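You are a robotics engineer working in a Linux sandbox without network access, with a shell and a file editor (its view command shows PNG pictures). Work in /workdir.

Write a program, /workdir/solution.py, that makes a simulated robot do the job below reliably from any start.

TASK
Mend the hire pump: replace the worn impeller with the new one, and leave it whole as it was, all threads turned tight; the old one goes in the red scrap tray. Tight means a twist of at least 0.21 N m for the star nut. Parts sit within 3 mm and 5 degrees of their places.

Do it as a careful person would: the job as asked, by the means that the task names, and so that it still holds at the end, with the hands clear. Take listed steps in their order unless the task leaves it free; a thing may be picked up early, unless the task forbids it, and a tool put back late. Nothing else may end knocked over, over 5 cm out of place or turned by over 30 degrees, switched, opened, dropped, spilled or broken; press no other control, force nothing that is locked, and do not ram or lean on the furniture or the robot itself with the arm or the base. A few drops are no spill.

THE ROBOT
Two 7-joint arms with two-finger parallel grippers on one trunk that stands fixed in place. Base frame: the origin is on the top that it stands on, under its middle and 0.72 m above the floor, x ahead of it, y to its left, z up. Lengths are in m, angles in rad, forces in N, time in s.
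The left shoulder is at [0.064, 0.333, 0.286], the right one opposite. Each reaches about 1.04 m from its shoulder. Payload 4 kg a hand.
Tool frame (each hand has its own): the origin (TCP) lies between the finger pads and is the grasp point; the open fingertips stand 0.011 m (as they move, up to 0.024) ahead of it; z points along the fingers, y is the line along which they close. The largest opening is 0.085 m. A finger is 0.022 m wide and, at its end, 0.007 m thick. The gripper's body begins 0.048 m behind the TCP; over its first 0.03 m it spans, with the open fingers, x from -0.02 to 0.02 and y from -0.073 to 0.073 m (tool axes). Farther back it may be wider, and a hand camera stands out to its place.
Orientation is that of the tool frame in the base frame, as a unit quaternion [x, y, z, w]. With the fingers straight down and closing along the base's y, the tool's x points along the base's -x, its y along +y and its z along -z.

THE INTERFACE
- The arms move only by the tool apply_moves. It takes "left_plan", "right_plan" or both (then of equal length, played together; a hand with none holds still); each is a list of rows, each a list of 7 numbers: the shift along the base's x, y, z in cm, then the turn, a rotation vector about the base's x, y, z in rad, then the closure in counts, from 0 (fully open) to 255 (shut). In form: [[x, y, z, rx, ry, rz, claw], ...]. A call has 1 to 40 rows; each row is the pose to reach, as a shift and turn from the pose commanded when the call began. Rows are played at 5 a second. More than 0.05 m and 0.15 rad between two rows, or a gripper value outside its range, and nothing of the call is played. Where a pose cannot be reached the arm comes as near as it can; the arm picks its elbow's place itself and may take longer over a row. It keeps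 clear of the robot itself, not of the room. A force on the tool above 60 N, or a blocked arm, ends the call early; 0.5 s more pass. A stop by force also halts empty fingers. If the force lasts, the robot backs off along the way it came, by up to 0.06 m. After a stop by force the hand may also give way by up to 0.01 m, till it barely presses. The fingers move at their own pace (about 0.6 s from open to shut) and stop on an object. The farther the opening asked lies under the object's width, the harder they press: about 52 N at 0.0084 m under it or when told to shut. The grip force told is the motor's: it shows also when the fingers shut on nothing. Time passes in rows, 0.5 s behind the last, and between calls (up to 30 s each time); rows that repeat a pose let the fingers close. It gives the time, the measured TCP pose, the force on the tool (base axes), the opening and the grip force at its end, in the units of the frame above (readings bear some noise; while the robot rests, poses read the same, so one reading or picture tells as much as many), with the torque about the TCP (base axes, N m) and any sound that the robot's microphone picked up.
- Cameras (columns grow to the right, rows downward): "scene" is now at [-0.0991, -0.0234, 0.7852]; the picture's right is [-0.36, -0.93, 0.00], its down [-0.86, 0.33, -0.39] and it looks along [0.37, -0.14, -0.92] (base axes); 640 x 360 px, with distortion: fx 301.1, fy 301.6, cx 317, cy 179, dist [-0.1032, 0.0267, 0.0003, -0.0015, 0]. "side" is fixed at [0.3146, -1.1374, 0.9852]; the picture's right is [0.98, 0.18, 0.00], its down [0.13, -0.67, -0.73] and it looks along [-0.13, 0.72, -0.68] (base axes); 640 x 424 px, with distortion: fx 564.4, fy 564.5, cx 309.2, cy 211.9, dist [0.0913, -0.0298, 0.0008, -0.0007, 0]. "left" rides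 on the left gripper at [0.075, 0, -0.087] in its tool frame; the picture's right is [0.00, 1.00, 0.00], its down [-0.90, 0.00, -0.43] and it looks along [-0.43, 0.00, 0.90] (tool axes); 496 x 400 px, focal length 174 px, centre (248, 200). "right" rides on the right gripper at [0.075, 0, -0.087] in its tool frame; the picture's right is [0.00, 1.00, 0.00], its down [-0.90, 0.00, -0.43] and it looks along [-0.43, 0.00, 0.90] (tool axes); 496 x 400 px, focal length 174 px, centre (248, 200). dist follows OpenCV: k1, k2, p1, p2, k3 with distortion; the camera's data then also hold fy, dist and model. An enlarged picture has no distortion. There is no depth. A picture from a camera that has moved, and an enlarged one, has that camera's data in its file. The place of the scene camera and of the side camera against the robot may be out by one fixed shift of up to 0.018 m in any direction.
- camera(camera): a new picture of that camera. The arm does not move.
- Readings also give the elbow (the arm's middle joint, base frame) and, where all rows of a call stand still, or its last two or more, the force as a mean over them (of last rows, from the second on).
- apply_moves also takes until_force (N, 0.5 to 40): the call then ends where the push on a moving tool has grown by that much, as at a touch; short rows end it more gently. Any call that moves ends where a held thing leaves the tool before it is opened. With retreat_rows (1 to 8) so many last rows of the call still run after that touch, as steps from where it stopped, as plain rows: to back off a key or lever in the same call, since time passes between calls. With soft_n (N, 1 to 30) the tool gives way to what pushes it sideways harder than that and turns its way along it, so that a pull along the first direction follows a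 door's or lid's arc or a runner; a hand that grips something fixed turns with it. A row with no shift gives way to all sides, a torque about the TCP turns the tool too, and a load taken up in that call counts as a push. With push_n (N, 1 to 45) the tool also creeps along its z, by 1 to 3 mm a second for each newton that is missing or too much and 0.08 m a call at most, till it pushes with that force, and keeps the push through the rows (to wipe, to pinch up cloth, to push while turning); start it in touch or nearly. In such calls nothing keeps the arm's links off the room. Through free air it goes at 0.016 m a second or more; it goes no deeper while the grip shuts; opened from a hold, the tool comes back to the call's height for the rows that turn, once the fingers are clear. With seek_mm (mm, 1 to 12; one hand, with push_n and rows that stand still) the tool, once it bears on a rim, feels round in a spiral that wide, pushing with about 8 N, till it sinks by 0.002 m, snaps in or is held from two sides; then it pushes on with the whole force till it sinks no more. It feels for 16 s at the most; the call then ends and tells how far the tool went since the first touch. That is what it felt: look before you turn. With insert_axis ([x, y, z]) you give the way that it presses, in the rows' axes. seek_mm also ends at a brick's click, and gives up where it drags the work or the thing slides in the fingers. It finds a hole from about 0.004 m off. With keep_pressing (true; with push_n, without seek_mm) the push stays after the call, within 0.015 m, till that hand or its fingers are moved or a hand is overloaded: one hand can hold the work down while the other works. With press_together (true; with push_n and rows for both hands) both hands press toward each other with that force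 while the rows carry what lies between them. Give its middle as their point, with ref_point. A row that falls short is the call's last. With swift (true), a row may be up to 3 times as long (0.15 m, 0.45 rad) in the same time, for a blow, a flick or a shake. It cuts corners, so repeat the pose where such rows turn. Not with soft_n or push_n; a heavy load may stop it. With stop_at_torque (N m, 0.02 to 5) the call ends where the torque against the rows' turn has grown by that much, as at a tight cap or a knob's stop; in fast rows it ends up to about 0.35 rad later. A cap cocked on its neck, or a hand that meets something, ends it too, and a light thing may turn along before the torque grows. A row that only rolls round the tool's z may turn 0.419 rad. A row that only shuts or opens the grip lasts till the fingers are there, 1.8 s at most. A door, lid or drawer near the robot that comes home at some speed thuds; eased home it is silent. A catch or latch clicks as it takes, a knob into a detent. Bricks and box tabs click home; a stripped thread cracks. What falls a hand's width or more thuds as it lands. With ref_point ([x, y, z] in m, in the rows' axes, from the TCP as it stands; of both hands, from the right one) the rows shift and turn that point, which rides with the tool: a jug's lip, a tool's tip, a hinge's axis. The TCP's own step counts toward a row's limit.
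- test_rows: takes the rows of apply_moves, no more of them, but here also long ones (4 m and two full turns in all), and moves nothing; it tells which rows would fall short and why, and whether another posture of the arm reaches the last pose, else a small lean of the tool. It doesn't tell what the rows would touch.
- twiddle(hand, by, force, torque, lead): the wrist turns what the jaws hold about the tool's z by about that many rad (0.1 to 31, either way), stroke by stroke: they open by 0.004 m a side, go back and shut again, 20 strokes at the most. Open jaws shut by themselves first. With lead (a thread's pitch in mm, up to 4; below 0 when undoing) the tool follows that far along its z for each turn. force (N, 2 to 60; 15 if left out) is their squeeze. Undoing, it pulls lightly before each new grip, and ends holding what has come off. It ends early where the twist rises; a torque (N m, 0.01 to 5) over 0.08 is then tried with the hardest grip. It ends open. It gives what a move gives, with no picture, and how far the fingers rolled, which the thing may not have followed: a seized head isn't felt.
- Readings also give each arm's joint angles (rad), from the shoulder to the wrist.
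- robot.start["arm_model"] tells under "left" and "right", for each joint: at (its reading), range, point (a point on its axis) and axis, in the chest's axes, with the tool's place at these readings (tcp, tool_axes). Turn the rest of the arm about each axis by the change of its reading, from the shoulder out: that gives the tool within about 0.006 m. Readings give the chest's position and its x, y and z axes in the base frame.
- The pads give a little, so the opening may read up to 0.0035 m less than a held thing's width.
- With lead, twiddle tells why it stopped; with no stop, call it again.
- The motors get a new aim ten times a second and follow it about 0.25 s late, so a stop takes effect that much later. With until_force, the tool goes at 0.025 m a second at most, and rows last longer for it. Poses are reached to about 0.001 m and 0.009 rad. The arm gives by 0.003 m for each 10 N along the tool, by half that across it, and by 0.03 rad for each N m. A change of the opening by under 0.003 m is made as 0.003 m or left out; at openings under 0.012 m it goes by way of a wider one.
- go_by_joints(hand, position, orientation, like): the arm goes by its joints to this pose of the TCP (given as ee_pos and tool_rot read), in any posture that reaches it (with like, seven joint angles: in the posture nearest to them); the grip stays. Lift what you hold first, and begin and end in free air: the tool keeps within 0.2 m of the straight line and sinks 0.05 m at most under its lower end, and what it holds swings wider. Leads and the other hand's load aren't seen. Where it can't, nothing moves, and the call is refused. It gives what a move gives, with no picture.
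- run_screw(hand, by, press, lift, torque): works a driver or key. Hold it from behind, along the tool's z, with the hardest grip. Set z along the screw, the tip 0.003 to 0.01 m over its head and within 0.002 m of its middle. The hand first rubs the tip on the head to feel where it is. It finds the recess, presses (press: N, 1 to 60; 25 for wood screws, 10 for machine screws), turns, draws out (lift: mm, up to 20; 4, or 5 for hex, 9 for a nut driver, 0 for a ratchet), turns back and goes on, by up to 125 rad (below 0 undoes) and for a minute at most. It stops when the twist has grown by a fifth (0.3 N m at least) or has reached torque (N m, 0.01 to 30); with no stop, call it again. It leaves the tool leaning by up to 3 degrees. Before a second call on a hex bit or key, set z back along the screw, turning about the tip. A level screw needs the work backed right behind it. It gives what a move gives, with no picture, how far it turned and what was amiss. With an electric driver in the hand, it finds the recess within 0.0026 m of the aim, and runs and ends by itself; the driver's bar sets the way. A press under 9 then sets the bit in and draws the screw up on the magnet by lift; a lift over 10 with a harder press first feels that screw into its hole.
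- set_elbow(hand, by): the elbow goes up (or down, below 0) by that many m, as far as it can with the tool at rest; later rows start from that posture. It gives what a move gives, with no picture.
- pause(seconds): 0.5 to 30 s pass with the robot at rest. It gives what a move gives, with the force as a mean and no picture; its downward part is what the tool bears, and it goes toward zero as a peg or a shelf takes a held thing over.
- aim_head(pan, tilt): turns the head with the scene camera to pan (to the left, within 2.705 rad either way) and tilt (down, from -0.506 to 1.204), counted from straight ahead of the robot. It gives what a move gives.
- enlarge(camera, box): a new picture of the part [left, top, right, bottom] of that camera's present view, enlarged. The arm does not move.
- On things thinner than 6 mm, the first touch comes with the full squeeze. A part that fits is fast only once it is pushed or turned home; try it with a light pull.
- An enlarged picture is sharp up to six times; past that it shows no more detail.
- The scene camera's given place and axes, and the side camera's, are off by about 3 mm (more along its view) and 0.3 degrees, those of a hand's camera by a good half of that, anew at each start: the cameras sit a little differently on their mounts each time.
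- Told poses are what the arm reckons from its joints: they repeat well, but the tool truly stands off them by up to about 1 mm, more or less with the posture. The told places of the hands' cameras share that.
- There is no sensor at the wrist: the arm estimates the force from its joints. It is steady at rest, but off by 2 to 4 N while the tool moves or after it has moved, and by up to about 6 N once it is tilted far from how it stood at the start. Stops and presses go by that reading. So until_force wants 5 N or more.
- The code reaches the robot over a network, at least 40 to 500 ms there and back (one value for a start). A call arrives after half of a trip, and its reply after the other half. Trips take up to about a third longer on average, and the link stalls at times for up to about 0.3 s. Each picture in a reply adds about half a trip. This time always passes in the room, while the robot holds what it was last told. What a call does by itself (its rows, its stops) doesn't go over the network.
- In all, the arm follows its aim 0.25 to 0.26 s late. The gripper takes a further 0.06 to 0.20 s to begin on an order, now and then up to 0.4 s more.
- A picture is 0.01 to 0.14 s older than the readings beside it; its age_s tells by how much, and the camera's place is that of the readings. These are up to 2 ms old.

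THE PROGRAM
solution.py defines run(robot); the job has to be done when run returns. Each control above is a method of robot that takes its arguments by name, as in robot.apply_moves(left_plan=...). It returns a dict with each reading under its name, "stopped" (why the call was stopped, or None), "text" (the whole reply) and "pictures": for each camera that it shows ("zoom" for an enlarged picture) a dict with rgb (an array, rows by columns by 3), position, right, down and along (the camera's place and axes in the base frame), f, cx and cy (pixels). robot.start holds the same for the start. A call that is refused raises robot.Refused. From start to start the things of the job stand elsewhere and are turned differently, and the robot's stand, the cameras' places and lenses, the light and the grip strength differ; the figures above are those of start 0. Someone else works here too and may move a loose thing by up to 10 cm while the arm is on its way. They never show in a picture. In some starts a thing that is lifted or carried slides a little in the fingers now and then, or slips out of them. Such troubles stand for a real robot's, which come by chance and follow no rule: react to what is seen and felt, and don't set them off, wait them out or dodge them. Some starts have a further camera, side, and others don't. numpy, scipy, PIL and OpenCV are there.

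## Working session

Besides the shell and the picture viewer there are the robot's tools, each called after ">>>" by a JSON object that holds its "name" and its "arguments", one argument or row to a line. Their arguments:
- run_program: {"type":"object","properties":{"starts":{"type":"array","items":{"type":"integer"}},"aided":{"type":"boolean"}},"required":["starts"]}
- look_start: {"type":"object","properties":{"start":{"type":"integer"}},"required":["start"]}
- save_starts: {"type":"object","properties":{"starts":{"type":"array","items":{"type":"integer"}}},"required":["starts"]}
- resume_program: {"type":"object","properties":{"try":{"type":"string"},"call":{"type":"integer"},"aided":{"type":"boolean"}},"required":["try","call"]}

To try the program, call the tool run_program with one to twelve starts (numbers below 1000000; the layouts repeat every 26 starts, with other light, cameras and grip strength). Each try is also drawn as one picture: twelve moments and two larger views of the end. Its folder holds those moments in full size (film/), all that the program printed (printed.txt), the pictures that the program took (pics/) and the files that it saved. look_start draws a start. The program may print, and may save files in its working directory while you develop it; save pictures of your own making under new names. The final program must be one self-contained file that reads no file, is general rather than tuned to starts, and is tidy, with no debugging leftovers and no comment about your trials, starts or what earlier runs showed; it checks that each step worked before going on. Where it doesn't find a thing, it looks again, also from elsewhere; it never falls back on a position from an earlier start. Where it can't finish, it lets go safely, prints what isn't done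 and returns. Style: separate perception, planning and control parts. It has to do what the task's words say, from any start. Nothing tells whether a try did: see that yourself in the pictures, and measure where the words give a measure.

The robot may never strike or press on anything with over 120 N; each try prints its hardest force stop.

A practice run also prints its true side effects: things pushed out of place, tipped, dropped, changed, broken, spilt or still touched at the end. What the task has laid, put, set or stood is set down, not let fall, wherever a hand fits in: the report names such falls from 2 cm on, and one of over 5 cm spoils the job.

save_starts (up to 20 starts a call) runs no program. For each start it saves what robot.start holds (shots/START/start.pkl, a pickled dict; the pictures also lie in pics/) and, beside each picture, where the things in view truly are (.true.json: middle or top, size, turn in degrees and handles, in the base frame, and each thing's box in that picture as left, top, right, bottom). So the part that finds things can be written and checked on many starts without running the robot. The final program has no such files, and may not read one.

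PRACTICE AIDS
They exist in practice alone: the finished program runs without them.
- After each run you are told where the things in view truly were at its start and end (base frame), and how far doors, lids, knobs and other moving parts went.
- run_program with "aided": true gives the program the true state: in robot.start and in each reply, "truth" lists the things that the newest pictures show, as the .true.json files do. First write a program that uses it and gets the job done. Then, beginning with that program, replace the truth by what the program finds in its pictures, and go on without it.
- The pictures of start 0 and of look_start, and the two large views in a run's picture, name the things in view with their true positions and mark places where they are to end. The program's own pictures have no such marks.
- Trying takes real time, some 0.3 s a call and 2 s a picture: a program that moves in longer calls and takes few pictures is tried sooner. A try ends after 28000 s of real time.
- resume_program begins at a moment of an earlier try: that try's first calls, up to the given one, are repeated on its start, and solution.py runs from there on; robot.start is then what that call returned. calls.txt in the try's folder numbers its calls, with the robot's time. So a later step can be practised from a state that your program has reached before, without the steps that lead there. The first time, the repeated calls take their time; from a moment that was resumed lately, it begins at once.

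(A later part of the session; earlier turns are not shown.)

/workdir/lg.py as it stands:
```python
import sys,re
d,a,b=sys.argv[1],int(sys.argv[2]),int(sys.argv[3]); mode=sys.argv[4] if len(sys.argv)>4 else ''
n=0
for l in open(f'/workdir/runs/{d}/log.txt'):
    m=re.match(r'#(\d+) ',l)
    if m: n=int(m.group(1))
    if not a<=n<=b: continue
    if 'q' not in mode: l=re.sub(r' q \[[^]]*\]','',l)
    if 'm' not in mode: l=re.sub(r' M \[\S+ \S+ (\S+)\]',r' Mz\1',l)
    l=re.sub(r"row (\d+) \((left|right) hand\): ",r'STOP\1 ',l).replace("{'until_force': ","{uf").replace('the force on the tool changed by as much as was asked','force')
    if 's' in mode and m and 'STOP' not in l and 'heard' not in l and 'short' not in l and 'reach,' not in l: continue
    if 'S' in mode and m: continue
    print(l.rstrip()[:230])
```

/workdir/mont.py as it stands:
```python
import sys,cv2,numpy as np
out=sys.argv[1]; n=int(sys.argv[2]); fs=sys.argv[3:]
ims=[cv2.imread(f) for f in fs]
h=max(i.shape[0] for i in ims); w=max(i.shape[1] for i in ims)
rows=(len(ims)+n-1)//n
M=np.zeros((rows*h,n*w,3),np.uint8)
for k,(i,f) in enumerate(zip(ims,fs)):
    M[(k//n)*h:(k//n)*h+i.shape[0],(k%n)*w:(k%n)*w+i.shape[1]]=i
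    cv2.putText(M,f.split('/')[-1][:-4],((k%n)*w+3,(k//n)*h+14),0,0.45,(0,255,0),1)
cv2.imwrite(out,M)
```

>>> {"name": "run_program", "arguments": {
  "starts": [2019,2015,2021,1031],
  "aided": true
}}

```text
start 2019: the program ran to its end; ended at 798 s after 448 calls; force stops 0; side effects: none; picture: runs/039_start2019/film.png
truly, at the start (base frame, m): wear plate middle [0.346, -0.007, 0.146], turned 135.0 degrees; strainer middle [0.346, -0.007, 0.163], turned 135.0 degrees; new impeller middle [0.233, 0.158, 0.018], turned 93.0 degrees; star nut middle [0.402, -0.062, 0.155], turned 135.0 degrees; star nut middle [0.291, 0.048, 0.155], turned 135.0 degrees; scrap top [0.53, -0.177, 0.004], turned 135.0 degrees; leaflet middle [0.27, -0.247, 0.133], turned 147.0 degrees
truly, at the end (base frame, m): wear plate middle [0.346, -0.007, 0.146], turned 135.0 degrees; strainer middle [0.641, -0.319, 0.024], turned -120.0 degrees; new impeller middle [0.233, 0.158, 0.018], turned 93.0 degrees; star nut middle [0.52, -0.021, 0.012], turned 153.0 degrees; star nut middle [0.161, 0.06, 0.012], turned -65.0 degrees; worn impeller middle [0.346, -0.007, 0.132], turned 135.0 degrees; scrap top [0.53, -0.177, 0.004], turned 135.0 degrees; electric cross screwdriver middle [-0.046, -0.909, 0.159], turned -45.0 degrees
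#157 take off the star nut: the arm fell short
#284 take off the strainer: the strainer is not where it was put
#360 take off the strainer: there is no way to a free spot for the strainer
#374 take off the strainer: there is no way to a free spot for the strainer
#388 take off the strainer: there is no way to a free spot for the strainer
#402 take off the strainer: there is no way to a free spot for the strainer
#416 take off the strainer: there is no way to a free spot for the strainer
#430 take off the strainer: there is no way to a free spot for the strainer
#444 take off the strainer: there is no way to a free spot for the strainer
#448 Not done: take off the strainer; take off the wear plate; put the worn impeller in the scrap tray; fit the new impeller; press the
clock 798 real 888

start 2015: the program ran to its end; ended at 974 s after 642 calls; force stops 0; side effects: none; picture: runs/039_start2015/film.png
truly, at the start (base frame, m): wear plate middle [0.417, -0.007, 0.146], turned 135.0 degrees; strainer middle [0.417, -0.007, 0.163], turned 135.0 degrees; new impeller middle [0.296, 0.158, 0.018], turned 73.0 degrees; star nut middle [0.472, -0.062, 0.155], turned 135.0 degrees; star nut middle [0.362, 0.048, 0.155], turned 135.0 degrees; scrap top [0.601, -0.177, 0.004], turned 135.0 degrees; leaflet middle [0.228, -0.185, 0.133], turned 140.0 degrees; red scrap tray middle [0.601, -0.177, 0.015], turned 135.0 degrees
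truly, at the end (base frame, m): wear plate middle [0.417, -0.008, 0.146], turned 135.0 degrees; strainer middle [0.417, -0.007, 0.163], turned 135.0 degrees; new impeller middle [0.417, -0.007, 0.132], turned 28.0 degrees; star nut middle [0.472, -0.062, 0.155], turned -135.0 degrees; star nut middle [0.362, 0.048, 0.155], turned 95.0 degrees; worn impeller middle [0.587, -0.162, 0.022], turned 134.0 degrees; scrap top [0.601, -0.177, 0.004], turned 135.0 degrees; electric cross screwdriver middle [0.024, -0.909, 0.159], turned -45.0 degrees; leaflet middle [-0.107, -0.531, 0.133], turned -45.0 degrees; way bar (green end pushed in: it drives in; red: o middle [0.021, -0.913, 0.108], slid to 0.005 (shut -0.005, open 0.005)
truly, parts that move: way bar (green end pushed in: it drives in; red: o slides from -5 (shut) to 5 (open) mm: 5 at the start, 5 to 5 on the way, 5 at the end
#642 The pump has its new impeller and is whole and tight; the worn one lies in the scrap tray.
clock 974 real 1139

start 2021: the program ran to its end; ended at 1113 s after 708 calls; force stops 0; side effects: none; picture: runs/039_start2021/film.png
truly, at the start (base frame, m): wear plate middle [0.417, -0.007, 0.146], turned 135.0 degrees; strainer middle [0.417, -0.007, 0.163], turned 135.0 degrees; new impeller middle [0.294, 0.196, 0.018], turned -132.0 degrees; star nut middle [0.472, -0.062, 0.155], turned 135.0 degrees; star nut middle [0.362, 0.048, 0.155], turned 135.0 degrees; scrap top [0.601, -0.177, 0.004], turned 135.0 degrees; leaflet middle [0.309, -0.304, 0.133], turned 131.0 degrees
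truly, at the end (base frame, m): wear plate middle [0.416, -0.007, 0.146], turned 135.0 degrees; strainer middle [0.417, -0.007, 0.163], turned 135.0 degrees; new impeller middle [0.417, -0.007, 0.132], turned -147.0 degrees; star nut middle [0.472, -0.062, 0.155], turned -134.0 degrees; star nut middle [0.362, 0.048, 0.155], turned -149.0 degrees; worn impeller middle [0.586, -0.165, 0.022], turned 135.0 degrees; scrap top [0.601, -0.177, 0.004], turned 135.0 degrees; electric cross screwdriver middle [0.024, -0.909, 0.159], turned -45.0 degrees; leaflet middle [-0.107, -0.531, 0.133], turned -45.0 degrees; way bar (green end pushed in: it drives in; red: o middle [0.021, -0.913, 0.108], slid to 0.005 (shut -0.005, open 0.005)
truly, parts that move: way bar (green end pushed in: it drives in; red: o slides from -5 (shut) to 5 (open) mm: 5 at the start, 5 to 5 on the way, 5 at the end
#109 take off the star nut: the arm fell short
#206 take off the star nut: the arm fell short
#405 refit the wear plate: the fingers did not close on it
#708 The pump has its new impeller and is whole and tight; the worn one lies in the scrap tray.
clock 1113 real 1267

start 1031: the program ran to its end; ended at 1019 s after 675 calls; force stops 0; side effects: none; picture: runs/039_start1031/film.png
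truly, at the start (base frame, m): wear plate middle [0.346, -0.007, 0.146], turned 135.0 degrees; strainer middle [0.346, -0.007, 0.163], turned 135.0 degrees; new impeller middle [0.233, 0.158, 0.018], turned 93.0 degrees; star nut middle [0.402, -0.062, 0.155], turned 135.0 degrees; star nut middle [0.291, 0.048, 0.155], turned 135.0 degrees; scrap top [0.53, -0.177, 0.004], turned 135.0 degrees; leaflet middle [0.27, -0.247, 0.133], turned 147.0 degrees; red scrap tray middle [0.53, -0.177, 0.015], turned 135.0 degrees
truly, at the end (base frame, m): wear plate middle [0.347, -0.007, 0.146], turned 135.0 degrees; strainer middle [0.347, -0.008, 0.163], turned 135.0 degrees; new impeller middle [0.346, -0.007, 0.132], turned 63.0 degrees; star nut middle [0.402, -0.062, 0.155], turned -143.0 degrees; star nut middle [0.291, 0.048, 0.155], turned 121.0 degrees; worn impeller middle [0.517, -0.165, 0.022], turned 136.0 degrees; scrap top [0.53, -0.177, 0.004], turned 135.0 degrees; electric cross screwdriver middle [-0.046, -0.909, 0.159], turned -45.0 degrees
#305 put the worn impeller in the scrap tray: it slipped out of the fingers
#328 put the worn impeller in the scrap tray: it slipped out of the fingers
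#675 The pump has its new impeller and is whole and tight; the worn one lies in the scrap tray.
clock 1019 real 1167
```

```bash
cd /workdir && cat lq.sh; grep -n '=====\|!!!!!\|  > \|  < \| T \|LOOSE' runs/039_start2019/log.txt | cut -c1-190 | sed -n 1,140p
```

```text
#!/bin/bash
# quiet log: no candidate fits, no test_rows
python3 lg.py "$1" $2 $3 $4 | grep -v "test_rows every\|^      L \|M held.*FAIL\|^  > \(choose\|sight\|examine\|bring_over\|settle\|fetch\|take\)" | cut -c1-${5:-170}
1:===== find the pump real 0
2:  > rest
5:  > rest
8:===== survey the bench real 11
9:  > survey
12:      T wear plate (0.346, -0.007, 0.146) 135.0 0 [0.134, 0.157]
13:      T strainer (0.346, -0.007, 0.163) 135.0 0 [0.139, 0.187]
14:      T new impeller (0.233, 0.158, 0.018) 93.0 0 [0.0, 0.036]
15:      T star nut (0.402, -0.062, 0.155) 135.0 0 [0.143, 0.167]
16:      T star nut (0.291, 0.048, 0.155) 135.0 0 [0.143, 0.167]
17:      T electric cross screwdriver (-0.046, -0.909, 0.159) -45.0 0 [0.092, 0.226]
32:      T red scrap tray (0.53, -0.177, 0.015) 135.0 0 [0.0, 0.03]
36:      T leaflet (0.27, -0.247, 0.133) 147.0 0 [0.0, 0.265]
75:  < survey ('(346.1 -7.8 0.0 y134.9 t0.0)', '[0.7 -0.8 -1.0 -1.6 1.1 0.5]', '(529.1 -178.6 0.0 y135.0 t0.0)', '(230.3 158.5 0.0 y0.0 t0.0)')
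76:===== take off the star nut real 75
80:  > unscrew star nut
152:  > park star nut
153:  > put_down (520.0 -20.0 0.0 y-135.0 t0.0)
154:  > bring_over (520.0 -20.0 0.0 y-135.0 t0.0)
160:      T star nut (0.52, -0.02, 0.047) 153.0 0 [0.035, 0.059]
163:  < bring_over (519.9 -20.1 35.6 y-135.2 t0.0)
164:  > settle (520.0 -20.0 0.0 y-135.0 t0.0)
166:  < settle -0.2
167:  > release (520.0 -20.0 0.0 y-135.0 t0.0) loose
170:  > sight star nut
172:      T star nut (0.52, -0.021, 0.012) 153.0 0 [0.0, 0.024]
174:  < sight ('(519.5 -21.6 0.0 y-117.2 t0.0)', 'loose')
175:===== take off the star nut real 271
182:  > unscrew star nut
194:!!!!! Setback in trying to take off the star nut: the arm fell short
195:  > recover the arm fell short
199:  > turn_back
208:      T star nut (0.291, 0.048, 0.155) -176.0 0 [0.143, 0.167]
212:  > unscrew star nut
285:  > park star nut
286:  > put_down (160.0 60.0 0.0 y-45.0 t0.0)
287:  > bring_over (160.0 60.0 0.0 y-45.0 t0.0)
293:      T star nut (0.16, 0.06, 0.047) -65.0 0 [0.035, 0.059]
296:  < bring_over (160.6 60.1 34.7 y-45.0 t0.2)
297:  > settle (160.0 60.0 0.0 y-45.0 t0.0)
299:  < settle -0.5
300:  > release (160.0 60.0 0.0 y-45.0 t0.0) loose
303:  > sight star nut
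305:      T star nut (0.161, 0.06, 0.012) -65.0 0 [0.0, 0.024]
307:  < sight ('(160.7 59.4 0.0 y-35.1 t0.0)', 'loose')
308:===== take off the strainer real 534
319:  > park strainer
320:  > take strainer 
321:  > choose strainer 
323:  > take strainer 
324:  > choose strainer 
328:  < choose ('(346.1 -7.8 139.0 y134.9 t0.0)', 'lean 0.60', '(640.0 -320.0 0.0 y-120.0 t0.0)')
335:  > put_down (640.0 -320.0 0.0 y-120.0 t0.0)
336:  > bring_over (640.0 -320.0 0.0 y-120.0 t0.0)
343:      T strainer (0.64, -0.319, 0.058) -120.0 0 [0.034, 0.083]
344:      T spirit level (0.495, -0.565, 0.026) -137.0 0 [0.0, 0.052]
347:  < bring_over (640.0 -320.1 33.7 y-119.9 t0.3)
348:  > settle (640.0 -320.0 0.0 y-120.0 t0.0)
350:  < settle 0.3
351:  > release (640.0 -320.0 0.0 y-120.0 t0.0) loose
354:  > sight strainer
356:      T strainer (0.641, -0.319, 0.024) -120.0 0 [0.0, 0.048]
358:  < sight ('(640.0 -320.0 0.0 y-120.0 t0.0)', 'lost')
359:!!!!! Setback in trying to take off the strainer: the strainer is not where it was put
360:  > recover the strainer is not where it was put
367:      T worn impeller (0.346, -0.007, 0.132) 135.0 0 [0.114, 0.15]
374:  > examine strainer 
390:      LOOSE strainer 2 None 6.3s
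391:  < examine ('[627.3 -307.9 10.0]', '(640.0 -320.0 0.0 y-120.0 t0.0)', 'lost')
392:  > examine strainer 
414:      LOOSE strainer 3 None 9.7s
415:  < examine ('[144.5 -123.3 10.0]', '(640.0 -320.0 0.0 y-120.0 t0.0)', 'lost')
434:  > examine strainer 
454:      LOOSE strainer 3 None 10.6s
455:  < examine ('[180.3 -129.7 10.0]', '(640.0 -320.0 0.0 y-120.0 t0.0)', 'lost')
465:  > examine strainer 
481:      LOOSE strainer 2 (-11.4 -3.0 68.3 y123.9 t120.3) 7.2s
482:  < examine ('[-64.0 61.6 10.0]', '(-11.4 -3.0 68.3 y123.9 t120.3)', 'loose')
486:  > park strainer
487:  > take strainer 
488:  > choose strainer 
489:  > take strainer 
490:  > choose strainer 
491:  > take strainer 
492:  > choose strainer 
493:  > take strainer 
494:  > choose strainer 
495:  > take strainer 
496:  > choose strainer 
497:  > take strainer 
498:  > choose strainer 
499:  > take strainer 
500:  > choose strainer 
501:  > take strainer 
502:  > choose strainer 
503:  > take strainer 
504:  > choose strainer 
505:  > take strainer 
506:  > choose strainer 
507:!!!!! Setback in trying to take off the strainer: there is no way to a free spot for the strainer
508:  > recover there is no way to a free spot for the strainer
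523:  > park strainer
524:  > take strainer 
525:  > choose strainer 
526:  > take strainer 
527:  > choose strainer 
528:  > take strainer 
529:  > choose strainer 
530:  > take strainer 
531:  > choose strainer 
532:  > take strainer 
533:  > choose strainer 
534:  > take strainer 
535:  > choose strainer 
536:  > take strainer 
537:  > choose strainer 
538:  > take strainer 
539:  > choose strainer 
540:  > take strainer 
541:  > choose strainer 
542:  > take strainer 
543:  > choose strainer 
544:!!!!! Setback in trying to take off the strainer: there is no way to a free spot for the strainer
545:  > recover there is no way to a free spot for the strainer
560:  > park strainer
561:  > take strainer 
562:  > choose strainer 
563:  > take strainer 
564:  > choose strainer 
565:  > take strainer 
566:  > choose strainer 
567:  > take strainer 
568:  > choose strainer 
569:  > take strainer 
570:  > choose strainer 
571:  > take strainer 
572:  > choose strainer 
573:  > take strainer 
574:  > choose strainer 
575:  > take strainer 
```

View /workdir/runs/039_start2019/film.png

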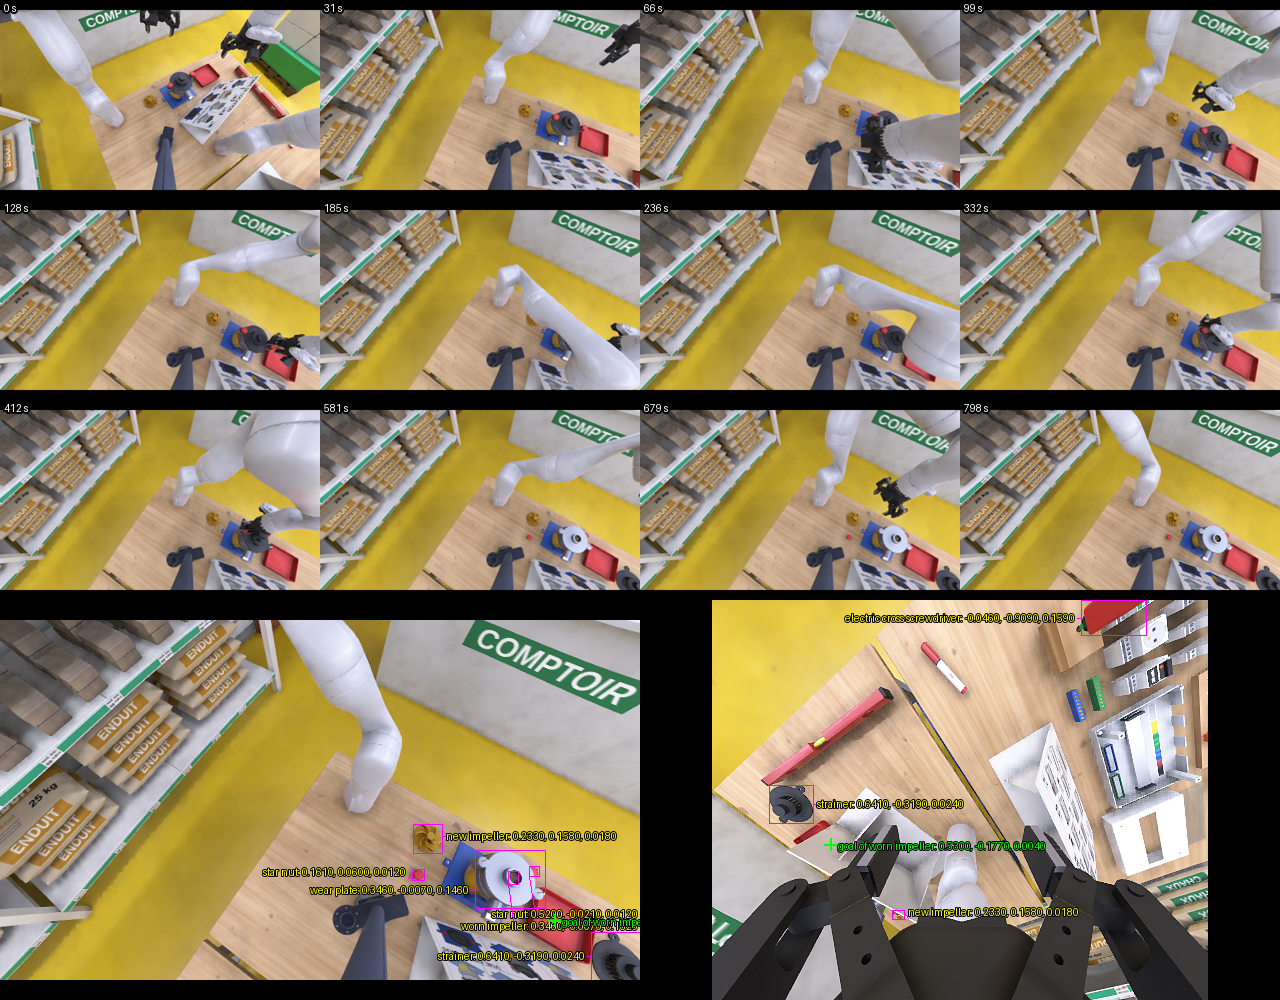

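```bash
cd /workdir && sed -n 308,392p runs/039_start2019/log.txt | cut -c1-230; ls runs/039_start2019 | grep -n 'fit_2[89]\|fit_3[0-6]' | head -30
```

```text
===== take off the strainer real 534
#254 test_rows every row is in reach
#255 l t458 3r [0.0 0.0 100.0] 0.00 0  -> [160.7 59.1 189.5] h44.9 l0.2 F [0.7 -0.2 -1.5] M [-0.11 0.13 -0.14] w85.2 q [2.1 0.2 1.1 2.2 -0.2 0.9 -1.7]  
#256 l t461 9r [358.8 -81.0 110.8] -0.26 0  -> [519.6 -21.8 300.3] h29.9 l0.3 F [0.1 1.1 -1.6] M [-0.19 0.06 -0.16] w85.2 q [1.0 0.8 0.8 0.9 -0.5 1.6 -0.9]  
#257 camera 
#258 test_rows every row is in reach
#259 l t465 9r [-358.8 81.0 -0.1] -0.52 0  -> [161.5 59.3 299.3] h0.0 l0.2 F [0.2 -0.2 -0.8] M [0.03 0.04 0.05] w85.2 q [1.9 -0.0 0.6 1.9 0.0 1.3 -1.2]  
#260 camera 
#261 test_rows every row is in reach
#262 l t467 3r [69.3 99.1 0.2] -0.00 0  -> [230.8 158.9 299.7] h0.0 l0.2 F [-0.7 0.4 -0.1] M [-0.25 -0.05 0.07] w85.2 q [1.8 -0.3 0.8 2.0 0.2 1.3 -1.1]  
#263 camera 
  > park strainer
  > take strainer 
  > choose strainer 
#264 test_rows every row is in reach
  > take strainer 
  > choose strainer 
#265 test_rows every row is in reach
#266 test_rows every row is in reach
#267 test_rows every row is in reach
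  < choose ('(346.1 -7.8 139.0 y134.9 t0.0)', 'lean 0.60', '(640.0 -320.0 0.0 y-120.0 t0.0)')
#268 test_rows every row is in reach
#269 l t476 8r [122.4 -159.6 -39.7] 0.76 82  -> [352.0 -1.1 260.0] h44.8 l34.3 F [0.3 0.7 -0.3] M [-0.03 0.05 -0.04] w58.5 q [1.1 0.6 1.0 1.6 -0.9 1.7 -0.7]  
#270 l t477 1r [0.3 0.0 -29.9] 0.00 82  -> [352.4 -1.2 230.2] h44.8 l34.4 F [1.5 0.5 0.3] M [-0.03 0.15 -0.09] w58.5 q [1.1 0.6 1.0 1.7 -1.0 1.6 -0.6]  
#271 l t479 6r [0.0 0.0 -30.0] 0.00 82 {'until_force': 10} -> [352.3 -1.0 200.2] h44.8 l34.3 F [1.4 0.4 1.6] M [-0.01 0.12 -0.12] w58.5 q [1.1 0.7 1.0 1.7 -1.0 1.6 -0.6]  
#272 l t480 1r [0.0 0.0 0.0] 0.00 255  -> [352.1 -0.9 200.7] h44.8 l34.3 F [1.8 0.8 2.3] M [0.12 0.30 -0.16] w38.1 q [1.1 0.7 1.0 1.7 -1.0 1.6 -0.6]  
#273 l t483 11r [0.0 0.0 30.5] 0.00 255  -> [352.3 -1.0 231.3] h44.8 l34.3 F [1.9 1.4 -1.8] M [-0.32 0.27 -0.21] w38.1 q [1.1 0.6 1.0 1.7 -1.0 1.6 -0.6]  
  > put_down (640.0 -320.0 0.0 y-120.0 t0.0)
  > bring_over (640.0 -320.0 0.0 y-120.0 t0.0)
#274 test_rows every row is in reach
#275 l t485 2r [0.0 0.0 30.0] 0.00 255  -> [353.1 -1.1 261.0] h44.8 l34.3 F [1.7 0.9 -1.7] M [-0.15 0.17 -0.12] w38.1 q [1.1 0.6 1.0 1.6 -0.9 1.7 -0.7]  
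#276 l t492 33r [-0.1 0.0 -0.0] -4.45 255  -> [352.9 -1.2 260.3] h149.8 l34.2 F [0.0 1.1 -1.7] M [-0.23 -0.02 -0.12] w38.1 q [1.2 0.1 0.2 2.1 0.6 0.5 2.1]  
#277 l t496 15r [279.1 -314.2 -64.5] 0.00 255  -> [631.3 -315.4 196.2] h149.9 l34.4 F [-0.9 0.5 -1.5] M [-0.26 -0.13 0.02] w38.1 q [0.9 1.2 -0.1 0.4 0.4 1.0 2.6]  
#278 l t498 4r [0.1 0.0 -100.0] 0.00 255  -> [631.8 -315.0 96.6] h149.9 l34.5 F [-0.7 -0.4 -1.8] M [-0.02 -0.33 -0.01] w38.1 q [0.9 1.2 -0.0 0.6 0.4 0.8 2.6]  
#279 enlarge [115, 63, 382, 278]
      T strainer (0.64, -0.319, 0.058) -120.0 0 [0.034, 0.083]
      T spirit level (0.495, -0.565, 0.026) -137.0 0 [0.0, 0.052]
      M held strainer d(-0.8 0.9 -0.3 y0.2 t0.4) sup 0.71 col 0.46 ok
#280 l t499 1r [0.8 0.3 0.1] -0.00 255  -> [632.8 -315.2 95.2] h149.9 l34.5 F [-1.0 -0.2 -1.3] M [-0.17 -0.29 -0.03] w38.1 q [0.9 1.2 -0.0 0.6 0.4 0.8 2.6]  
  < bring_over (640.0 -320.1 33.7 y-119.9 t0.3)
  > settle (640.0 -320.0 0.0 y-120.0 t0.0)
#281 l t503 14r [0.0 0.0 -40.6] 0.00 255 {'until_force': 6} -> [633.4 -315.5 61.8] h149.9 l34.8 F [0.0 1.6 0.6] M [-0.37 -0.18 -0.01] w38.1 q [0.9 1.3 -0.0 0.6 0.4 0.7 2.5] row 14 (left hand): the force on the tool changed by as m
  < settle 0.3
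  > release (640.0 -320.0 0.0 y-120.0 t0.0) loose
#282 l t504 1r [0.0 0.0 0.0] 0.00 106  -> [632.4 -314.3 61.9] h150.0 l34.7 F [-0.3 -0.1 -0.9] M [-0.07 -0.16 0.00] w49.5 q [0.9 1.3 -0.0 0.6 0.4 0.7 2.5]  
#283 l t506 5r [0.0 0.0 60.0] 0.00 106  -> [632.8 -314.7 121.4] h150.0 l34.7 F [-0.7 0.6 1.0] M [-0.19 -0.16 0.00] w49.5 q [0.9 1.2 -0.0 0.6 0.4 0.8 2.6]  
  > sight strainer
#284 enlarge [133, 21, 362, 206]
      T strainer (0.641, -0.319, 0.024) -120.0 0 [0.0, 0.048]
      M seen strainer d(0.7 -0.9 0.0 y-0.2 t0.0) sup 0.65 col 0.04 FAIL
  < sight ('(640.0 -320.0 0.0 y-120.0 t0.0)', 'lost')
!!!!! Setback in trying to take off the strainer: the strainer is not where it was put
  > recover the strainer is not where it was put
#285 l t507 1r [0.0 0.0 0.0] 0.00 65  -> [632.7 -314.9 121.8] h150.0 l34.7 F [-0.7 0.6 1.0] M [-0.22 -0.16 0.00] w63.6 q [0.9 1.2 -0.0 0.6 0.4 0.8 2.6]  
#286 l t509 5r [0.0 0.0 60.0] 0.00 65  -> [632.7 -314.8 181.2] h150.0 l34.7 F [-1.6 0.4 0.8] M [-0.31 -0.22 0.07] w63.6 q [0.9 1.2 -0.1 0.5 0.3 1.0 2.6]  
#287 test_rows every row is in reach
#288 l t512 8r [-113.2 293.3 118.5] 0.19 0  -> [520.0 -22.5 301.0] h160.8 l34.8 F [-0.5 0.3 -1.2] M [-0.27 -0.18 -0.19] w85.2 q [0.8 0.3 0.0 1.7 0.4 0.6 2.4]  
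#289 l t520 30r [-0.2 0.3 -0.3] 3.74 0  -> [519.7 -20.8 299.9] h30.1 l0.2 F [1.5 -0.1 -1.1] M [0.05 0.22 0.06] w85.2 q [0.9 0.7 0.7 0.9 -0.4 1.6 -0.9]  
#290 camera 
      T worn impeller (0.346, -0.007, 0.132) 135.0 0 [0.114, 0.15]
#291 test_rows every row is in reach
#292 l t523 9r [-358.9 80.7 0.0] -0.52 0  -> [160.1 59.5 301.0] h-0.2 l0.5 F [1.9 0.9 -0.3] M [-0.16 0.29 -0.01] w85.2 q [1.6 -0.0 0.4 1.9 0.0 1.3 -1.2]  
#293 camera 
#294 test_rows every row is in reach
#295 l t527 9r [339.5 -169.4 -0.3] 0.00 0  -> [499.0 -110.8 300.1] h0.0 l0.2 F [0.3 0.6 -0.7] M [-0.07 0.17 -0.01] w85.2 q [0.9 0.8 0.6 0.6 -0.4 1.7 -0.6]  
#296 camera 
  > examine strainer 
#297 test_rows every row is in reach
#298 l t529 4r [11.6 7.1 -144.1] -0.00 0  -> [510.9 -103.2 156.0] h0.0 l0.2 F [0.6 0.5 0.0] M [-0.19 0.02 0.03] w85.2 q [1.0 0.9 0.5 1.0 -0.4 1.3 -0.5]  
#299 enlarge [130, 0, 496, 295]
#300 test_rows every row is in reach
#301 l t534 16r [-34.7 -54.7 -0.0] -2.09 0  -> [476.7 -158.1 156.6] h-120.2 l0.3 F [1.6 -0.3 0.6] M [0.10 0.32 0.01] w85.2 q [0.9 0.9 0.1 0.9 -0.1 1.3 1.3]  
#302 enlarge [0, 17, 255, 223]
      M seen strainer d(13.8 -13.5 0.0 y60.2 t0.0) sup 0.68 col 0.04 FAIL
      M held strainer d(-2.6 4.6 14.6 y64.4 t11.5) sup 0.39 col 0.15 FAIL
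      M held strainer d(-0.5 -0.1 -4.1 y-63.8 t4.5) sup 0.78 col 0.00 FAIL
      M held strainer d(2.4 -9.4 -6.8 y14.8 t15.2) sup 0.62 col 0.00 FAIL
      M held strainer d(-4.4 -3.1 -2.0 y76.2 t6.6) sup 0.35 col 0.08 FAIL
      M held strainer d(4.7 8.7 14.2 y-13.9 t9.0) sup 0.42 col 0.08 FAIL
      M held strainer d(-9.2 -2.5 17.3 y61.3 t16.2) sup 0.68 col 0.04 FAIL
      M held strainer d(2.0 -0.8 -1.7 y12.5 t2.4) sup 0.27 col 0.32 FAIL
      M held strainer d(0.5 3.8 -4.1 y-73.9 t0.7) sup 0.30 col 0.14 FAIL
      LOOSE strainer 2 None 6.3s
  < examine ('[627.3 -307.9 10.0]', '(640.0 -320.0 0.0 y-120.0 t0.0)', 'lost')
  > examine strainer 
9:fit_284_5.jpg
10:fit_302_10.jpg
11:fit_302_11.jpg
12:fit_302_12.jpg
13:fit_302_13.jpg
14:fit_302_14.jpg
15:fit_302_15.jpg
16:fit_302_16.jpg
17:fit_302_6.jpg
18:fit_302_7.jpg
19:fit_302_8.jpg
20:fit_302_9.jpg
21:fit_314_17.jpg
22:fit_314_18.jpg
23:fit_314_19.jpg
24:fit_314_20.jpg
25:fit_314_21.jpg
26:fit_314_22.jpg
27:fit_314_23.jpg
28:fit_314_24.jpg
29:fit_314_25.jpg
30:fit_314_26.jpg
31:fit_314_27.jpg
32:fit_314_28.jpg
33:fit_342_29.jpg
34:fit_342_30.jpg
35:fit_342_31.jpg
36:fit_342_32.jpg
37:fit_342_33.jpg
38:fit_342_34.jpg
```

```bash
cd /workdir && sed -n 275,312p src/c_planning.py; sed -n 200,420p src/b_perception.py
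```

```text
    def spots(self, part, rest, holds):
        """Where on the bench a part could lie in a way of resting and be held by one of some grips, each with a cost."""
        site, (offsets, radii) = self.site, part.kind.footprint.T
        places = site.bench.points.reshape(-1, 3)[::2]
        places = places[(site.room(places, [part]) > radii[0] + 0.005) & (np.linalg.norm(places - site.pump.p, axis=1) < 0.6)]
        poses = Pose.every(places, YAWS)
        costs = np.array([cost + self.reach_costs(poses @ rest @ grip) for grip, cost in holds])
        tools = Pose.stack([poses @ rest @ grip for grip, _ in holds])[costs.argmin(0), np.arange(len(poses.p))]
        home = part.home.levelled(0).p
        exposure = self.exposure(np.linspace(home, places, 20), part)
        carry = (1.5 + 5 * exposure.mean(0)) * np.linalg.norm(places - home, axis=1) + 0.4 * exposure[-1]
        carry += 25 * site.bench.hurdle(home, places)
        hemmed = np.clip(1 - site.distance(places[:, None] + circle(0.07, 0.1, 8), [part]) / 0.07, 0, 1).mean(1)
        cost = self.hold_costs(tools, part, costs.min(0)) + np.repeat(carry + 3 * hemmed, len(YAWS))
        cost += sum(6 * np.exp(-(np.linalg.norm(poses.p - spot.p, axis=1) / (radii[0] + 0.025)) ** 2) for spot in part.shunned)
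        centres = poses.apply(np.outer(offsets, (1, 0, 0)))
        room = (site.room(centres, [part]) - radii).min(-1)
        best = np.argsort((cost + crowding(room)).reshape(-1, len(YAWS)), axis=1)[:, :4 if part.kind.has_ears or rest.tilt else 1]
        best = (best + len(YAWS) * np.arange(len(places))[:, None]).ravel()
        best = best[np.isfinite(cost[best] + crowding(room[best]))]
        return Spots(poses[best] @ rest, centres[best], radii, room[best], cost[best])

    def pump_holds(self, part):
        return [(grip, self.best_hold(part, grip, [part.home])[1]) for grip in grips(part.kind)]

    def handy_spots(self, part, rest):
        """A choice of good spots from which this arm could take a part to the pump, or tumble it toward upright."""
        holds = self.pump_holds(part)
        if rest.tilt:
            tumbles = [grip for grip in grips(part.kind, False) if abs(abs(lean_of(grip)) - rest.tilt + np.pi / 4) < 0.25]
            holds = [(Pose.level(0, 0, 0, spin) @ grip, 0.0) for grip, spin in product(tumbles, (0, np.pi))]
        spots = self.spots(part, rest, holds)
        order = np.argsort(spots.costs_beside())
        return [spots.poses[index] for index in order[:len(order) // 2 + 1:len(order) // 150 + 1]]

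    def parking(self, parts, grip):
        """A spot on the bench for each part, such that all of them fit; a part in the hand has its grip."""
        parts, pump = parts[::-1], self.site.pump.p
        rows, targets, shares = [], [], []
        for view in views:
            profiles = EdgeProfiles(shape, pose, view, 3 * blur)
            if profiles.count < 12:
                continue
            offsets, weights = profiles.nearest(blur)
            slopes = pose_slopes(profiles, pose)
            lever = turn_cross(pose.p - view.camera.p)
            to_pose = -np.block([[view.told.R, -lever @ view.told.R], [np.zeros((3, 3)), view.told.R]])
            gain = np.sqrt(weights * 60 / max(profiles.count, 60)) / max(0.0002 / profiles.scale, 0.35)
            rows.append(gain[:, None] * np.hstack([slopes, slopes @ to_pose])[:, free])
            targets.append(gain * offsets)
            shares.append(weights.mean())
        if not rows:
            return pose, correction, 0.0
        drift = np.concatenate([pose.p - prior.p, turn_vector(pose.R @ prior.R.T), correction])
        rows.append(np.diag(1 / spread[free]))
        targets.append(-drift[free] / spread[free])
        change = np.zeros(12)
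        change[free] = np.linalg.lstsq(np.vstack(rows), np.concatenate(targets), rcond=None)[0]
        pose, correction, support = pose.nudged(change[:6]), correction + change[6:], np.mean(shares)
        if free[6:].any():
            for view in views:
                view.correct(correction)
    return pose, correction, support


def turn_cross(vector):
    return np.cross(np.eye(3), vector)


def fit(shape, views, guess, shift, spin=0.0, tip=(0.0, 0.0)):
    """The pose near a guess at which the shape's rims lie on the views' edges, and its support.

    It may be up to `shift` (x, y, z) away, spun about its axis by up to `spin` and tipped by up to `tip` (x, y).
    """
    spread = np.array([*shift, *tip, spin])
    pose = align(shape, views, guess, spread * (1, 1, 1, 1, 1, 0))
    if spin:
        step = min(0.005 / shape.radius, 0.13)
        near = np.minimum(spread, (0.003, 0.003, 0.003, 0, 0, 0.7 * step))
        angles = np.linspace(-spin, spin, 2 * int(spin / step) + 3)
        pose, _ = max((search(shape, views, pose @ Pose.level(0, 0, 0, angle), near, 400) for angle in angles),
                      key=lambda result: result[1])
        pose = align(shape, views, pose, np.minimum(spread, [0.0015] * 3 + [0.0015 / shape.radius] * 3))
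    pose, _, support = refine(shape, views, pose, guess, spread)
    return pose, support


class TopView:
    """A view redrawn as if seen from above, true to scale for what lies at height z."""

    def __init__(self, view, centre, half, z, cell):
        steps = np.arange(-half, half + cell / 2, cell)
        self.points = np.stack(np.meshgrid(centre[0] + steps, centre[1] + steps, [z], indexing="ij"), -1)[:, :, 0]
        self.view, self.cell = view, cell
        self.pixels = view.project(self.points)
        self.seen = view.shows(self.points)

    def mask(self, colour):
        return self.view.sample(self.view.mask(colour), self.pixels) * self.seen

    def grid(self, radius):
        size = int(radius / self.cell) + 3
        return np.mgrid[-size:size + 1, -size:size + 1] * self.cell

    @staticmethod
    def mean_under(image, kernel):
        return cv2.filter2D(image.astype(np.float32), -1, kernel / np.abs(kernel).sum(), borderType=cv2.BORDER_CONSTANT)

    def share(self, colour, outer, inner=0.0):
        """For each cell, the share of a disc or ring round it that has the colour."""
        radial = np.hypot(*self.grid(outer))
        return self.mean_under(self.mask(colour), 1.0 * ((radial <= outer) & (radial >= inner)))

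    def ring_score(self, radius):
        """For each cell, how much of a circle round it runs along edges."""
        dx, dy = np.gradient(cv2.GaussianBlur(self.view.sample(self.view.tone, self.pixels), (0, 0), 0.8), axis=(0, 1))
        gain = self.seen / ((dx * dx + dy * dy).sum(-1) + (0.6 * EDGE_CONTRAST) ** 2)
        x, y = self.grid(radius)
        ring, angle = np.exp(-0.5 * ((np.hypot(x, y) - radius) / self.cell) ** 2), 2 * np.arctan2(y, x)
        return 2 / np.pi * (self.mean_under(gain * (dx * dx - dy * dy).sum(-1), ring * np.cos(angle))
                            + self.mean_under(gain * (2 * dx * dy).sum(-1), ring * np.sin(angle)))

    def peaks(self, score, least, count):
        """The places of the best local maxima of a score, best first."""
        crest = (score == ndimage.maximum_filter(score, int(0.025 / self.cell))) & (score > least)
        return self.points[crest][np.argsort(-score[crest])[:count]]


def circle(radius, z, count=24, x=0.0):
    angle = np.linspace(0, 2 * np.pi, count, endpoint=False)
    return np.stack([x + radius * np.cos(angle), radius * np.sin(angle), np.full(count, z)], -1)


def facing_outlet(pump, views):
    """The pump's pose, turned if need be so that its y axis points along the grey outlet pipe."""
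    pipe = [(x, y, 0.13) for x, y in product((-0.007, 0, 0.007), np.linspace(0.08, 0.11, 6))]
    return max(pump, pump.turned_about(pump.p, np.pi), key=lambda pose: sum(view.share("grey", pose.apply(pipe)) for view in views))


def find_pump(view):
    """The pump's rough pose in a far view: a black disc between two red nuts, on a blue foot."""
    top = TopView(view, (0.2, 0.0), 0.8, 0.145, 0.003)
    best, best_score = None, 0.1
    for x, y, _ in top.peaks(top.share("black", 0.06) * (0.2 + top.ring_score(FLANGE_RADIUS)), 0.15, 12):
        poses = [Pose.level(x, y, 0, yaw) for yaw in np.arange(0, np.pi, 0.04)]
        red = [min(view.share("red", pose.apply(np.vstack([circle(r, 0.16, 10, side) for r in (0.005, 0.012)])))
                   for side in (-STUD_X, STUD_X)) for pose in poses]
        red = ndimage.gaussian_filter1d(red, 1.5, mode="wrap")
        pose = poses[red.argmax()]
        score = red.max() * min(1.0, 4 * view.share("blue", pose.apply(circle(0.08, 0.008, 48))))
        if score > best_score:
            best, best_score = facing_outlet(pose, [view]), score
    return best


def red_rectangle(view, near, reach):
    """The pose within reach of a place at which a rectangle of the tray's size best covers a red patch."""
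    top = TopView(view, near, reach + 0.12, TRAY_RIM - 0.005, 0.004)
    red, wood = top.mask("red"), top.mask("wood") * (1 - top.mask("rust"))
    within = np.linalg.norm((top.points - near)[..., :2], axis=-1) < reach
    x, y = top.grid(0.14)
    yaws, scores = np.arange(0, np.pi, np.pi / 24), []
    for yaw in yaws:
        beyond = np.maximum(np.abs(x * np.cos(yaw) + y * np.sin(yaw)) - TRAY_HALF[0],
                            np.abs(y * np.cos(yaw) - x * np.sin(yaw)) - TRAY_HALF[1])
        scores.append(top.mean_under(red - 3 * wood, 1.0 * (beyond < 0)) - top.mean_under(red, 1.0 * (abs(beyond - 0.01) < 0.01)))
    best, *cell = np.unravel_index(np.argmax(np.where(within, scores, -3)), np.shape(scores))
    return Pose.level(*top.points[tuple(cell)][:2], 0, yaws[best])


def find_tray(views, last, reach):
    """The tray's pose, at or within reach of another, from the view that shows most of its outline; or None."""
    best, best_score = None, 0.45
    for view in views:
        rough = red_rectangle(view, last.p, reach)
        for guess in (last, rough, rough.turned_about(rough.p, np.pi / 2)):
            pose, support = fit(TRAY_OUTLINE, [view], guess, (0.025, 0.025, 0), 0.1)
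            rim = pose.apply(TRAY_OUTLINE.points)
            score = support * view.shows(rim).mean() * (view.share("red", pose.p + 0.85 * (rim - pose.p)) > 0.5)
            if score > best_score:
                best, best_score = pose, score
    return best


def shows_colour(kind, views, pose):
    """Whether some view has a part's colour all over its widest face."""
    radius, height = kind.disc
    rings = [pose.apply(circle(share * radius, height)) for share in (0.55, 0.8)]
    return max(min(view.share(kind.colour, ring, of_seen=True) for ring in rings) for view in views) > 0.4


def is_gone(kind, view, pose):
    """Whether a view shows bare wood where a part was."""
    return view.share("wood", pose.apply(circle(0.5 * kind.disc[0], kind.middle))) > 0.7


def measure(kind, views, guess, shift, spin=0.0, tip=(0.0, 0.0)):
    """A part's pose near a guess, or None where the views do not show it there."""
    pose, support = fit(kind.shape, views, guess, shift, min(spin, kind.period / 2), tip)
    least = 0.27 if kind is NUT and len(views) > 1 else 0.38
    return pose if support > least and shows_colour(kind, views, pose) else None


def measure_held(kind, view, grip):
    """The pose of a part that was taken with a grip and may have slid between the pads, or None."""
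    expected = view.tool @ grip.inverse()
    across = Pose.level(0, 0, 0, np.arctan2(grip.R[1, 1], grip.R[0, 1]))
    pose = measure(kind, [view.within(expected @ across)], across.inverse(), (0.001, 0.005, 0.003),
                   np.pi if kind is NUT else 0.2, (0.1, 0.01))
    if pose is None:
        return None
    pose = across @ pose
    return expected @ (pose if kind.has_ears else pose @ Pose.level(0, 0, 0, -pose.yaw))


def patches(kind, view, near, reach):
    """Places level with another and within reach of it, where the view has a patch of a part's colour and size."""
    radius = kind.disc[0]
    top = TopView(view, near, reach + 2 * radius, near[2], np.clip(view.pixel_size(near), reach / 200, radius / 5))
    score = top.share(kind.colour, 0.8 * radius) - 1.7 * top.share(kind.colour, 1.6 * radius + 0.015, 1.6 * radius)
    return [place for place in top.peaks(score, 0.35, 12) if np.linalg.norm(place - near) < reach]


def patch_centre(kind, views, near):
    """The point near a place at which the views agree on a patch of a part's colour."""
    steps = np.linspace(-1, 1, 31) * (0.02 + kind.disc[0] / 2)
    grid = near + np.stack(np.meshgrid(steps, steps, steps), -1).reshape(len(steps), -1, 3)
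    score = sum(view.sample(cv2.GaussianBlur(view.mask(kind.colour), (0, 0), 0.5 * kind.disc[0] / view.pixel_size(near)),
                            view.project(grid), cv2.BORDER_CONSTANT) for view in views)
    return grid.reshape(-1, 3)[score.argmax()]


ATTITUDES = [turn(azimuth * UP) @ turn((tilt, 0, 0)) for tilt in np.linspace(0, np.pi, 9)
             for azimuth in np.linspace(0, 2 * np.pi, max(int(14 * np.sin(tilt)), 1), endpoint=False)]


def evidence(shape, views, pose):
    """By how many more of a shape's rim points lie on edges than would by chance; less if it does not rest on the bench."""
    found = [EdgeProfiles(shape, pose, view, 0.001) for view in views]
    lowest = pose.apply(shape.points)[:, 2].min()
    weight = np.interp(lowest, (-0.005, -0.003, 0.003, 0.005), (0.0, 1.0, 1.0, 0.5))
    return weight * sum((profiles.nearest(0.0003)[1] - 0.15).sum() for profiles in found if profiles.count)


def measure_loose(kind, views, near):
    """The pose of a part that lies level or any way up near a place, from views of several sides, or None."""
    centre, slack = patch_centre(kind, views, near), 0.002 + 0.12 * kind.disc[0]
    guesses = [Pose(centre, attitude) @ Pose((0, 0, -kind.middle)) for attitude in ATTITUDES]
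    rough = sorted((search(kind.shape, views, guess, np.repeat((slack, 0.15), 3), 600) for guess in guesses), key=lambda hit: -hit[1])
    poses = [measure(kind, views, Pose(near - kind.middle * UP), (0.02, 0.02, 0), np.pi)]
    for guess in guesses[:1] + [guess for guess, _ in rough[:7]]:
        pose = measure(kind, [view.within(guess) for view in views], Pose(), [slack] * 3, np.pi, (0.12, 0.12))
        poses.append(pose and guess @ pose)
    scores = [evidence(kind.shape, views, pose) if pose else 0 for pose in poses]
    return poses[np.argmax(scores)] if max(scores) > 0 else None


def locate(kind, view, near, reach):
    """The poses of the parts of a kind that stand upright on the bench, within reach of a place."""
```

```bash
cd /workdir && python3 mont.py /tmp/m.jpg 3 runs/039_start2019/fit_279* runs/039_start2019/fit_284_5.jpg runs/039_start2019/fit_302_6.jpg runs/039_start2019/fit_302_15.jpg runs/039_start2019/fit_302_16.jpg runs/039_start2019/fit_35[0-9]*.jpg 2>&1 | tail -2; ls runs/039_start2019/fit_35*; sed -n 1,110p src/b_perception.py
```

```text
runs/039_start2019/fit_357_41.jpg
runs/039_start2019/fit_357_42.jpg
runs/039_start2019/fit_357_43.jpg
runs/039_start2019/fit_357_44.jpg
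runs/039_start2019/fit_357_45.jpg
runs/039_start2019/fit_357_46.jpg
runs/039_start2019/fit_357_47.jpg
runs/039_start2019/fit_357_48.jpg
runs/039_start2019/fit_357_49.jpg
runs/039_start2019/fit_357_50.jpg
runs/039_start2019/fit_357_51.jpg


# ================================================================ perception

def hand_boxes(opening):
    """The gripper as boxes (low corner, high corner) in its tool frame."""
    half = opening / 2
    fingers = [((-0.013, half - 0.001, -0.03), (0.013, half + 0.014, 0.026)),
               ((-0.021, half - 0.003, -0.09), (0.021, 0.08, -0.012))]
    mirrored = [((low[0], -high[1], low[2]), (high[0], -low[1], high[2])) for low, high in fingers]
    return np.array(fingers + mirrored + [((-0.023, -0.05, -0.09), (0.023, 0.05, -0.046))])


class View:
    """A picture with its camera; for a hand's camera also the tool's pose and opening."""

    def __init__(self, picture, tool=None, opening=0.0, correction=np.zeros(6)):
        self.rgb = np.asarray(picture["rgb"])
        self.told = camera_pose(picture)
        self.focal = np.array([picture["f"], picture.get("fy", picture["f"])])
        self.centre = np.array([picture["cx"], picture["cy"]])
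        self.distortion = picture.get("dist")
        self.tool, self.opening = tool, opening
        self.correct(correction)
        self.tone = cv2.GaussianBlur(np.sqrt(self.rgb.astype(np.float32) / 255), (0, 0), 0.7)

    def correct(self, correction):
        self.correction, self.camera = correction, self.told @ Pose().nudged(correction)

    def within(self, frame):
        """The same view with its poses given in another frame."""
        view, to_frame = copy(self), frame.inverse()
        view.told, view.camera, view.tool = to_frame @ self.told, to_frame @ self.camera, to_frame @ self.tool
        return view

    def project(self, points):
        local = (np.asarray(points) - self.camera.p) @ self.camera.R
        flat = np.clip(local[..., :2] / np.maximum(local[..., 2:], 1e-3), -5, 5)
        if self.distortion is not None:
            k1, k2, p1, p2, k3 = self.distortion
            x, y = flat[..., 0], flat[..., 1]
            r2 = x * x + y * y
            scale = 1 + r2 * (k1 + r2 * (k2 + r2 * k3))
            bent = np.stack([x * scale + 2 * p1 * x * y + p2 * (r2 + 2 * x * x),
                             y * scale + p1 * (r2 + 2 * y * y) + 2 * p2 * x * y], -1)
            flat = np.where(r2[..., None] < 3, bent, 5)
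        return np.where(local[..., 2:] > 1e-3, flat * self.focal + self.centre - PIXEL_ORIGIN, -1e3)

    def pixel_size(self, point):
        return max((point - self.camera.p) @ self.camera.R[:, 2], 0.02) / self.focal[0]

    def shows(self, points):
        """Whether points fall inside the picture and clear of the camera's own gripper."""
        pixels = self.project(points)
        seen = np.all((pixels > 2) & (pixels < np.array(self.rgb.shape[1::-1]) - 3), -1)
        if self.tool is not None:
            to_tool = self.tool.inverse()
            eye = to_tool.apply(self.camera.p)
            ray = to_tool.apply(points) - eye
            ray = np.where(np.abs(ray) < 1e-9, 1e-9, ray)
            for low, high in hand_boxes(self.opening):
                a, b = (low - eye) / ray, (high - eye) / ray
                seen &= np.minimum(a, b).max(-1) >= np.minimum(np.maximum(a, b).min(-1), 1)
        return seen

    @staticmethod
    def sample(image, pixels, border=cv2.BORDER_REPLICATE):
        pixels = pixels.astype(np.float32)
        return cv2.remap(image, pixels[..., 0], pixels[..., 1], cv2.INTER_LINEAR, borderMode=border)

    @cached_property
    def hues(self):
        """Log ratios of red to green and of green to blue, and brightness, with the cast seen on wood taken out."""
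        red, green, blue = np.log(cv2.GaussianBlur(self.tone, (0, 0), 0.7) + 1e-3).transpose(2, 0, 1)
        hues, cast = np.stack([red - green, green - blue], -1), np.zeros(2)
        for width in (0.07, 0.04):
            wood = (np.abs(hues - WOOD_HUE - cast).max(-1) < width) & (green > np.log(0.6))
            if wood.mean() > 0.03:
                cast = np.clip(np.median(hues[wood], 0) - WOOD_HUE, -0.055, 0.055)
        return np.dstack([hues - cast, self.tone.max(-1)])

    def mask(self, colour):
        return has_colour(self.hues, colour).astype(np.float32)

    def share(self, colour, points, of_seen=False):
        """The share of the points, or of those in view, that show a colour."""
        seen = self.shows(points)
        coloured = has_colour(self.sample(self.hues, self.project(points)[None])[0], colour)
        return np.sum(seen & coloured) / (max(seen.sum(), 8) if of_seen else len(points))


PIXEL_ORIGIN = 0.5
WOOD_HUE = np.array([0.096, 0.129])
COLOURS = {  # ranges of View.hues; a second one is for shade or glare
    "wood": [((0.06, 0.145), (0.075, 0.23), (0.55, 1.1))],
    "floor": [((0.0, 0.16), (0.23, 3.0), (0.55, 1.1))],
    "red": [((0.24, 3.0), (-0.2, 0.17), (0.45, 1.1)), ((0.5, 3.0), (-0.3, 0.5), (0.35, 1.1))],
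    "blue": [((-3.0, -0.03), (-3.0, -0.12), (0.3, 1.1))],
    "brass": [((0.02, 0.45), (0.24, 3.0), (0.3, 1.1)), ((-0.08, 0.06), (-0.06, 3.0), (0.97, 1.1))],
    "rust": [((0.04, 0.32), (-0.03, 0.24), (0.3, 0.78))],
    "black": [((-0.09, 0.07), (-0.16, 0.05), (0.0, 0.66))],
    "grey": [((-0.08, 0.055), (-0.15, 0.05), (0.52, 1.1))],
}


def has_colour(hues, colour):
    return np.any([np.all((hues > low) & (hues < high), -1) for low, high in map(np.transpose, COLOURS[colour])], 0)


def camera_pose(picture):
```

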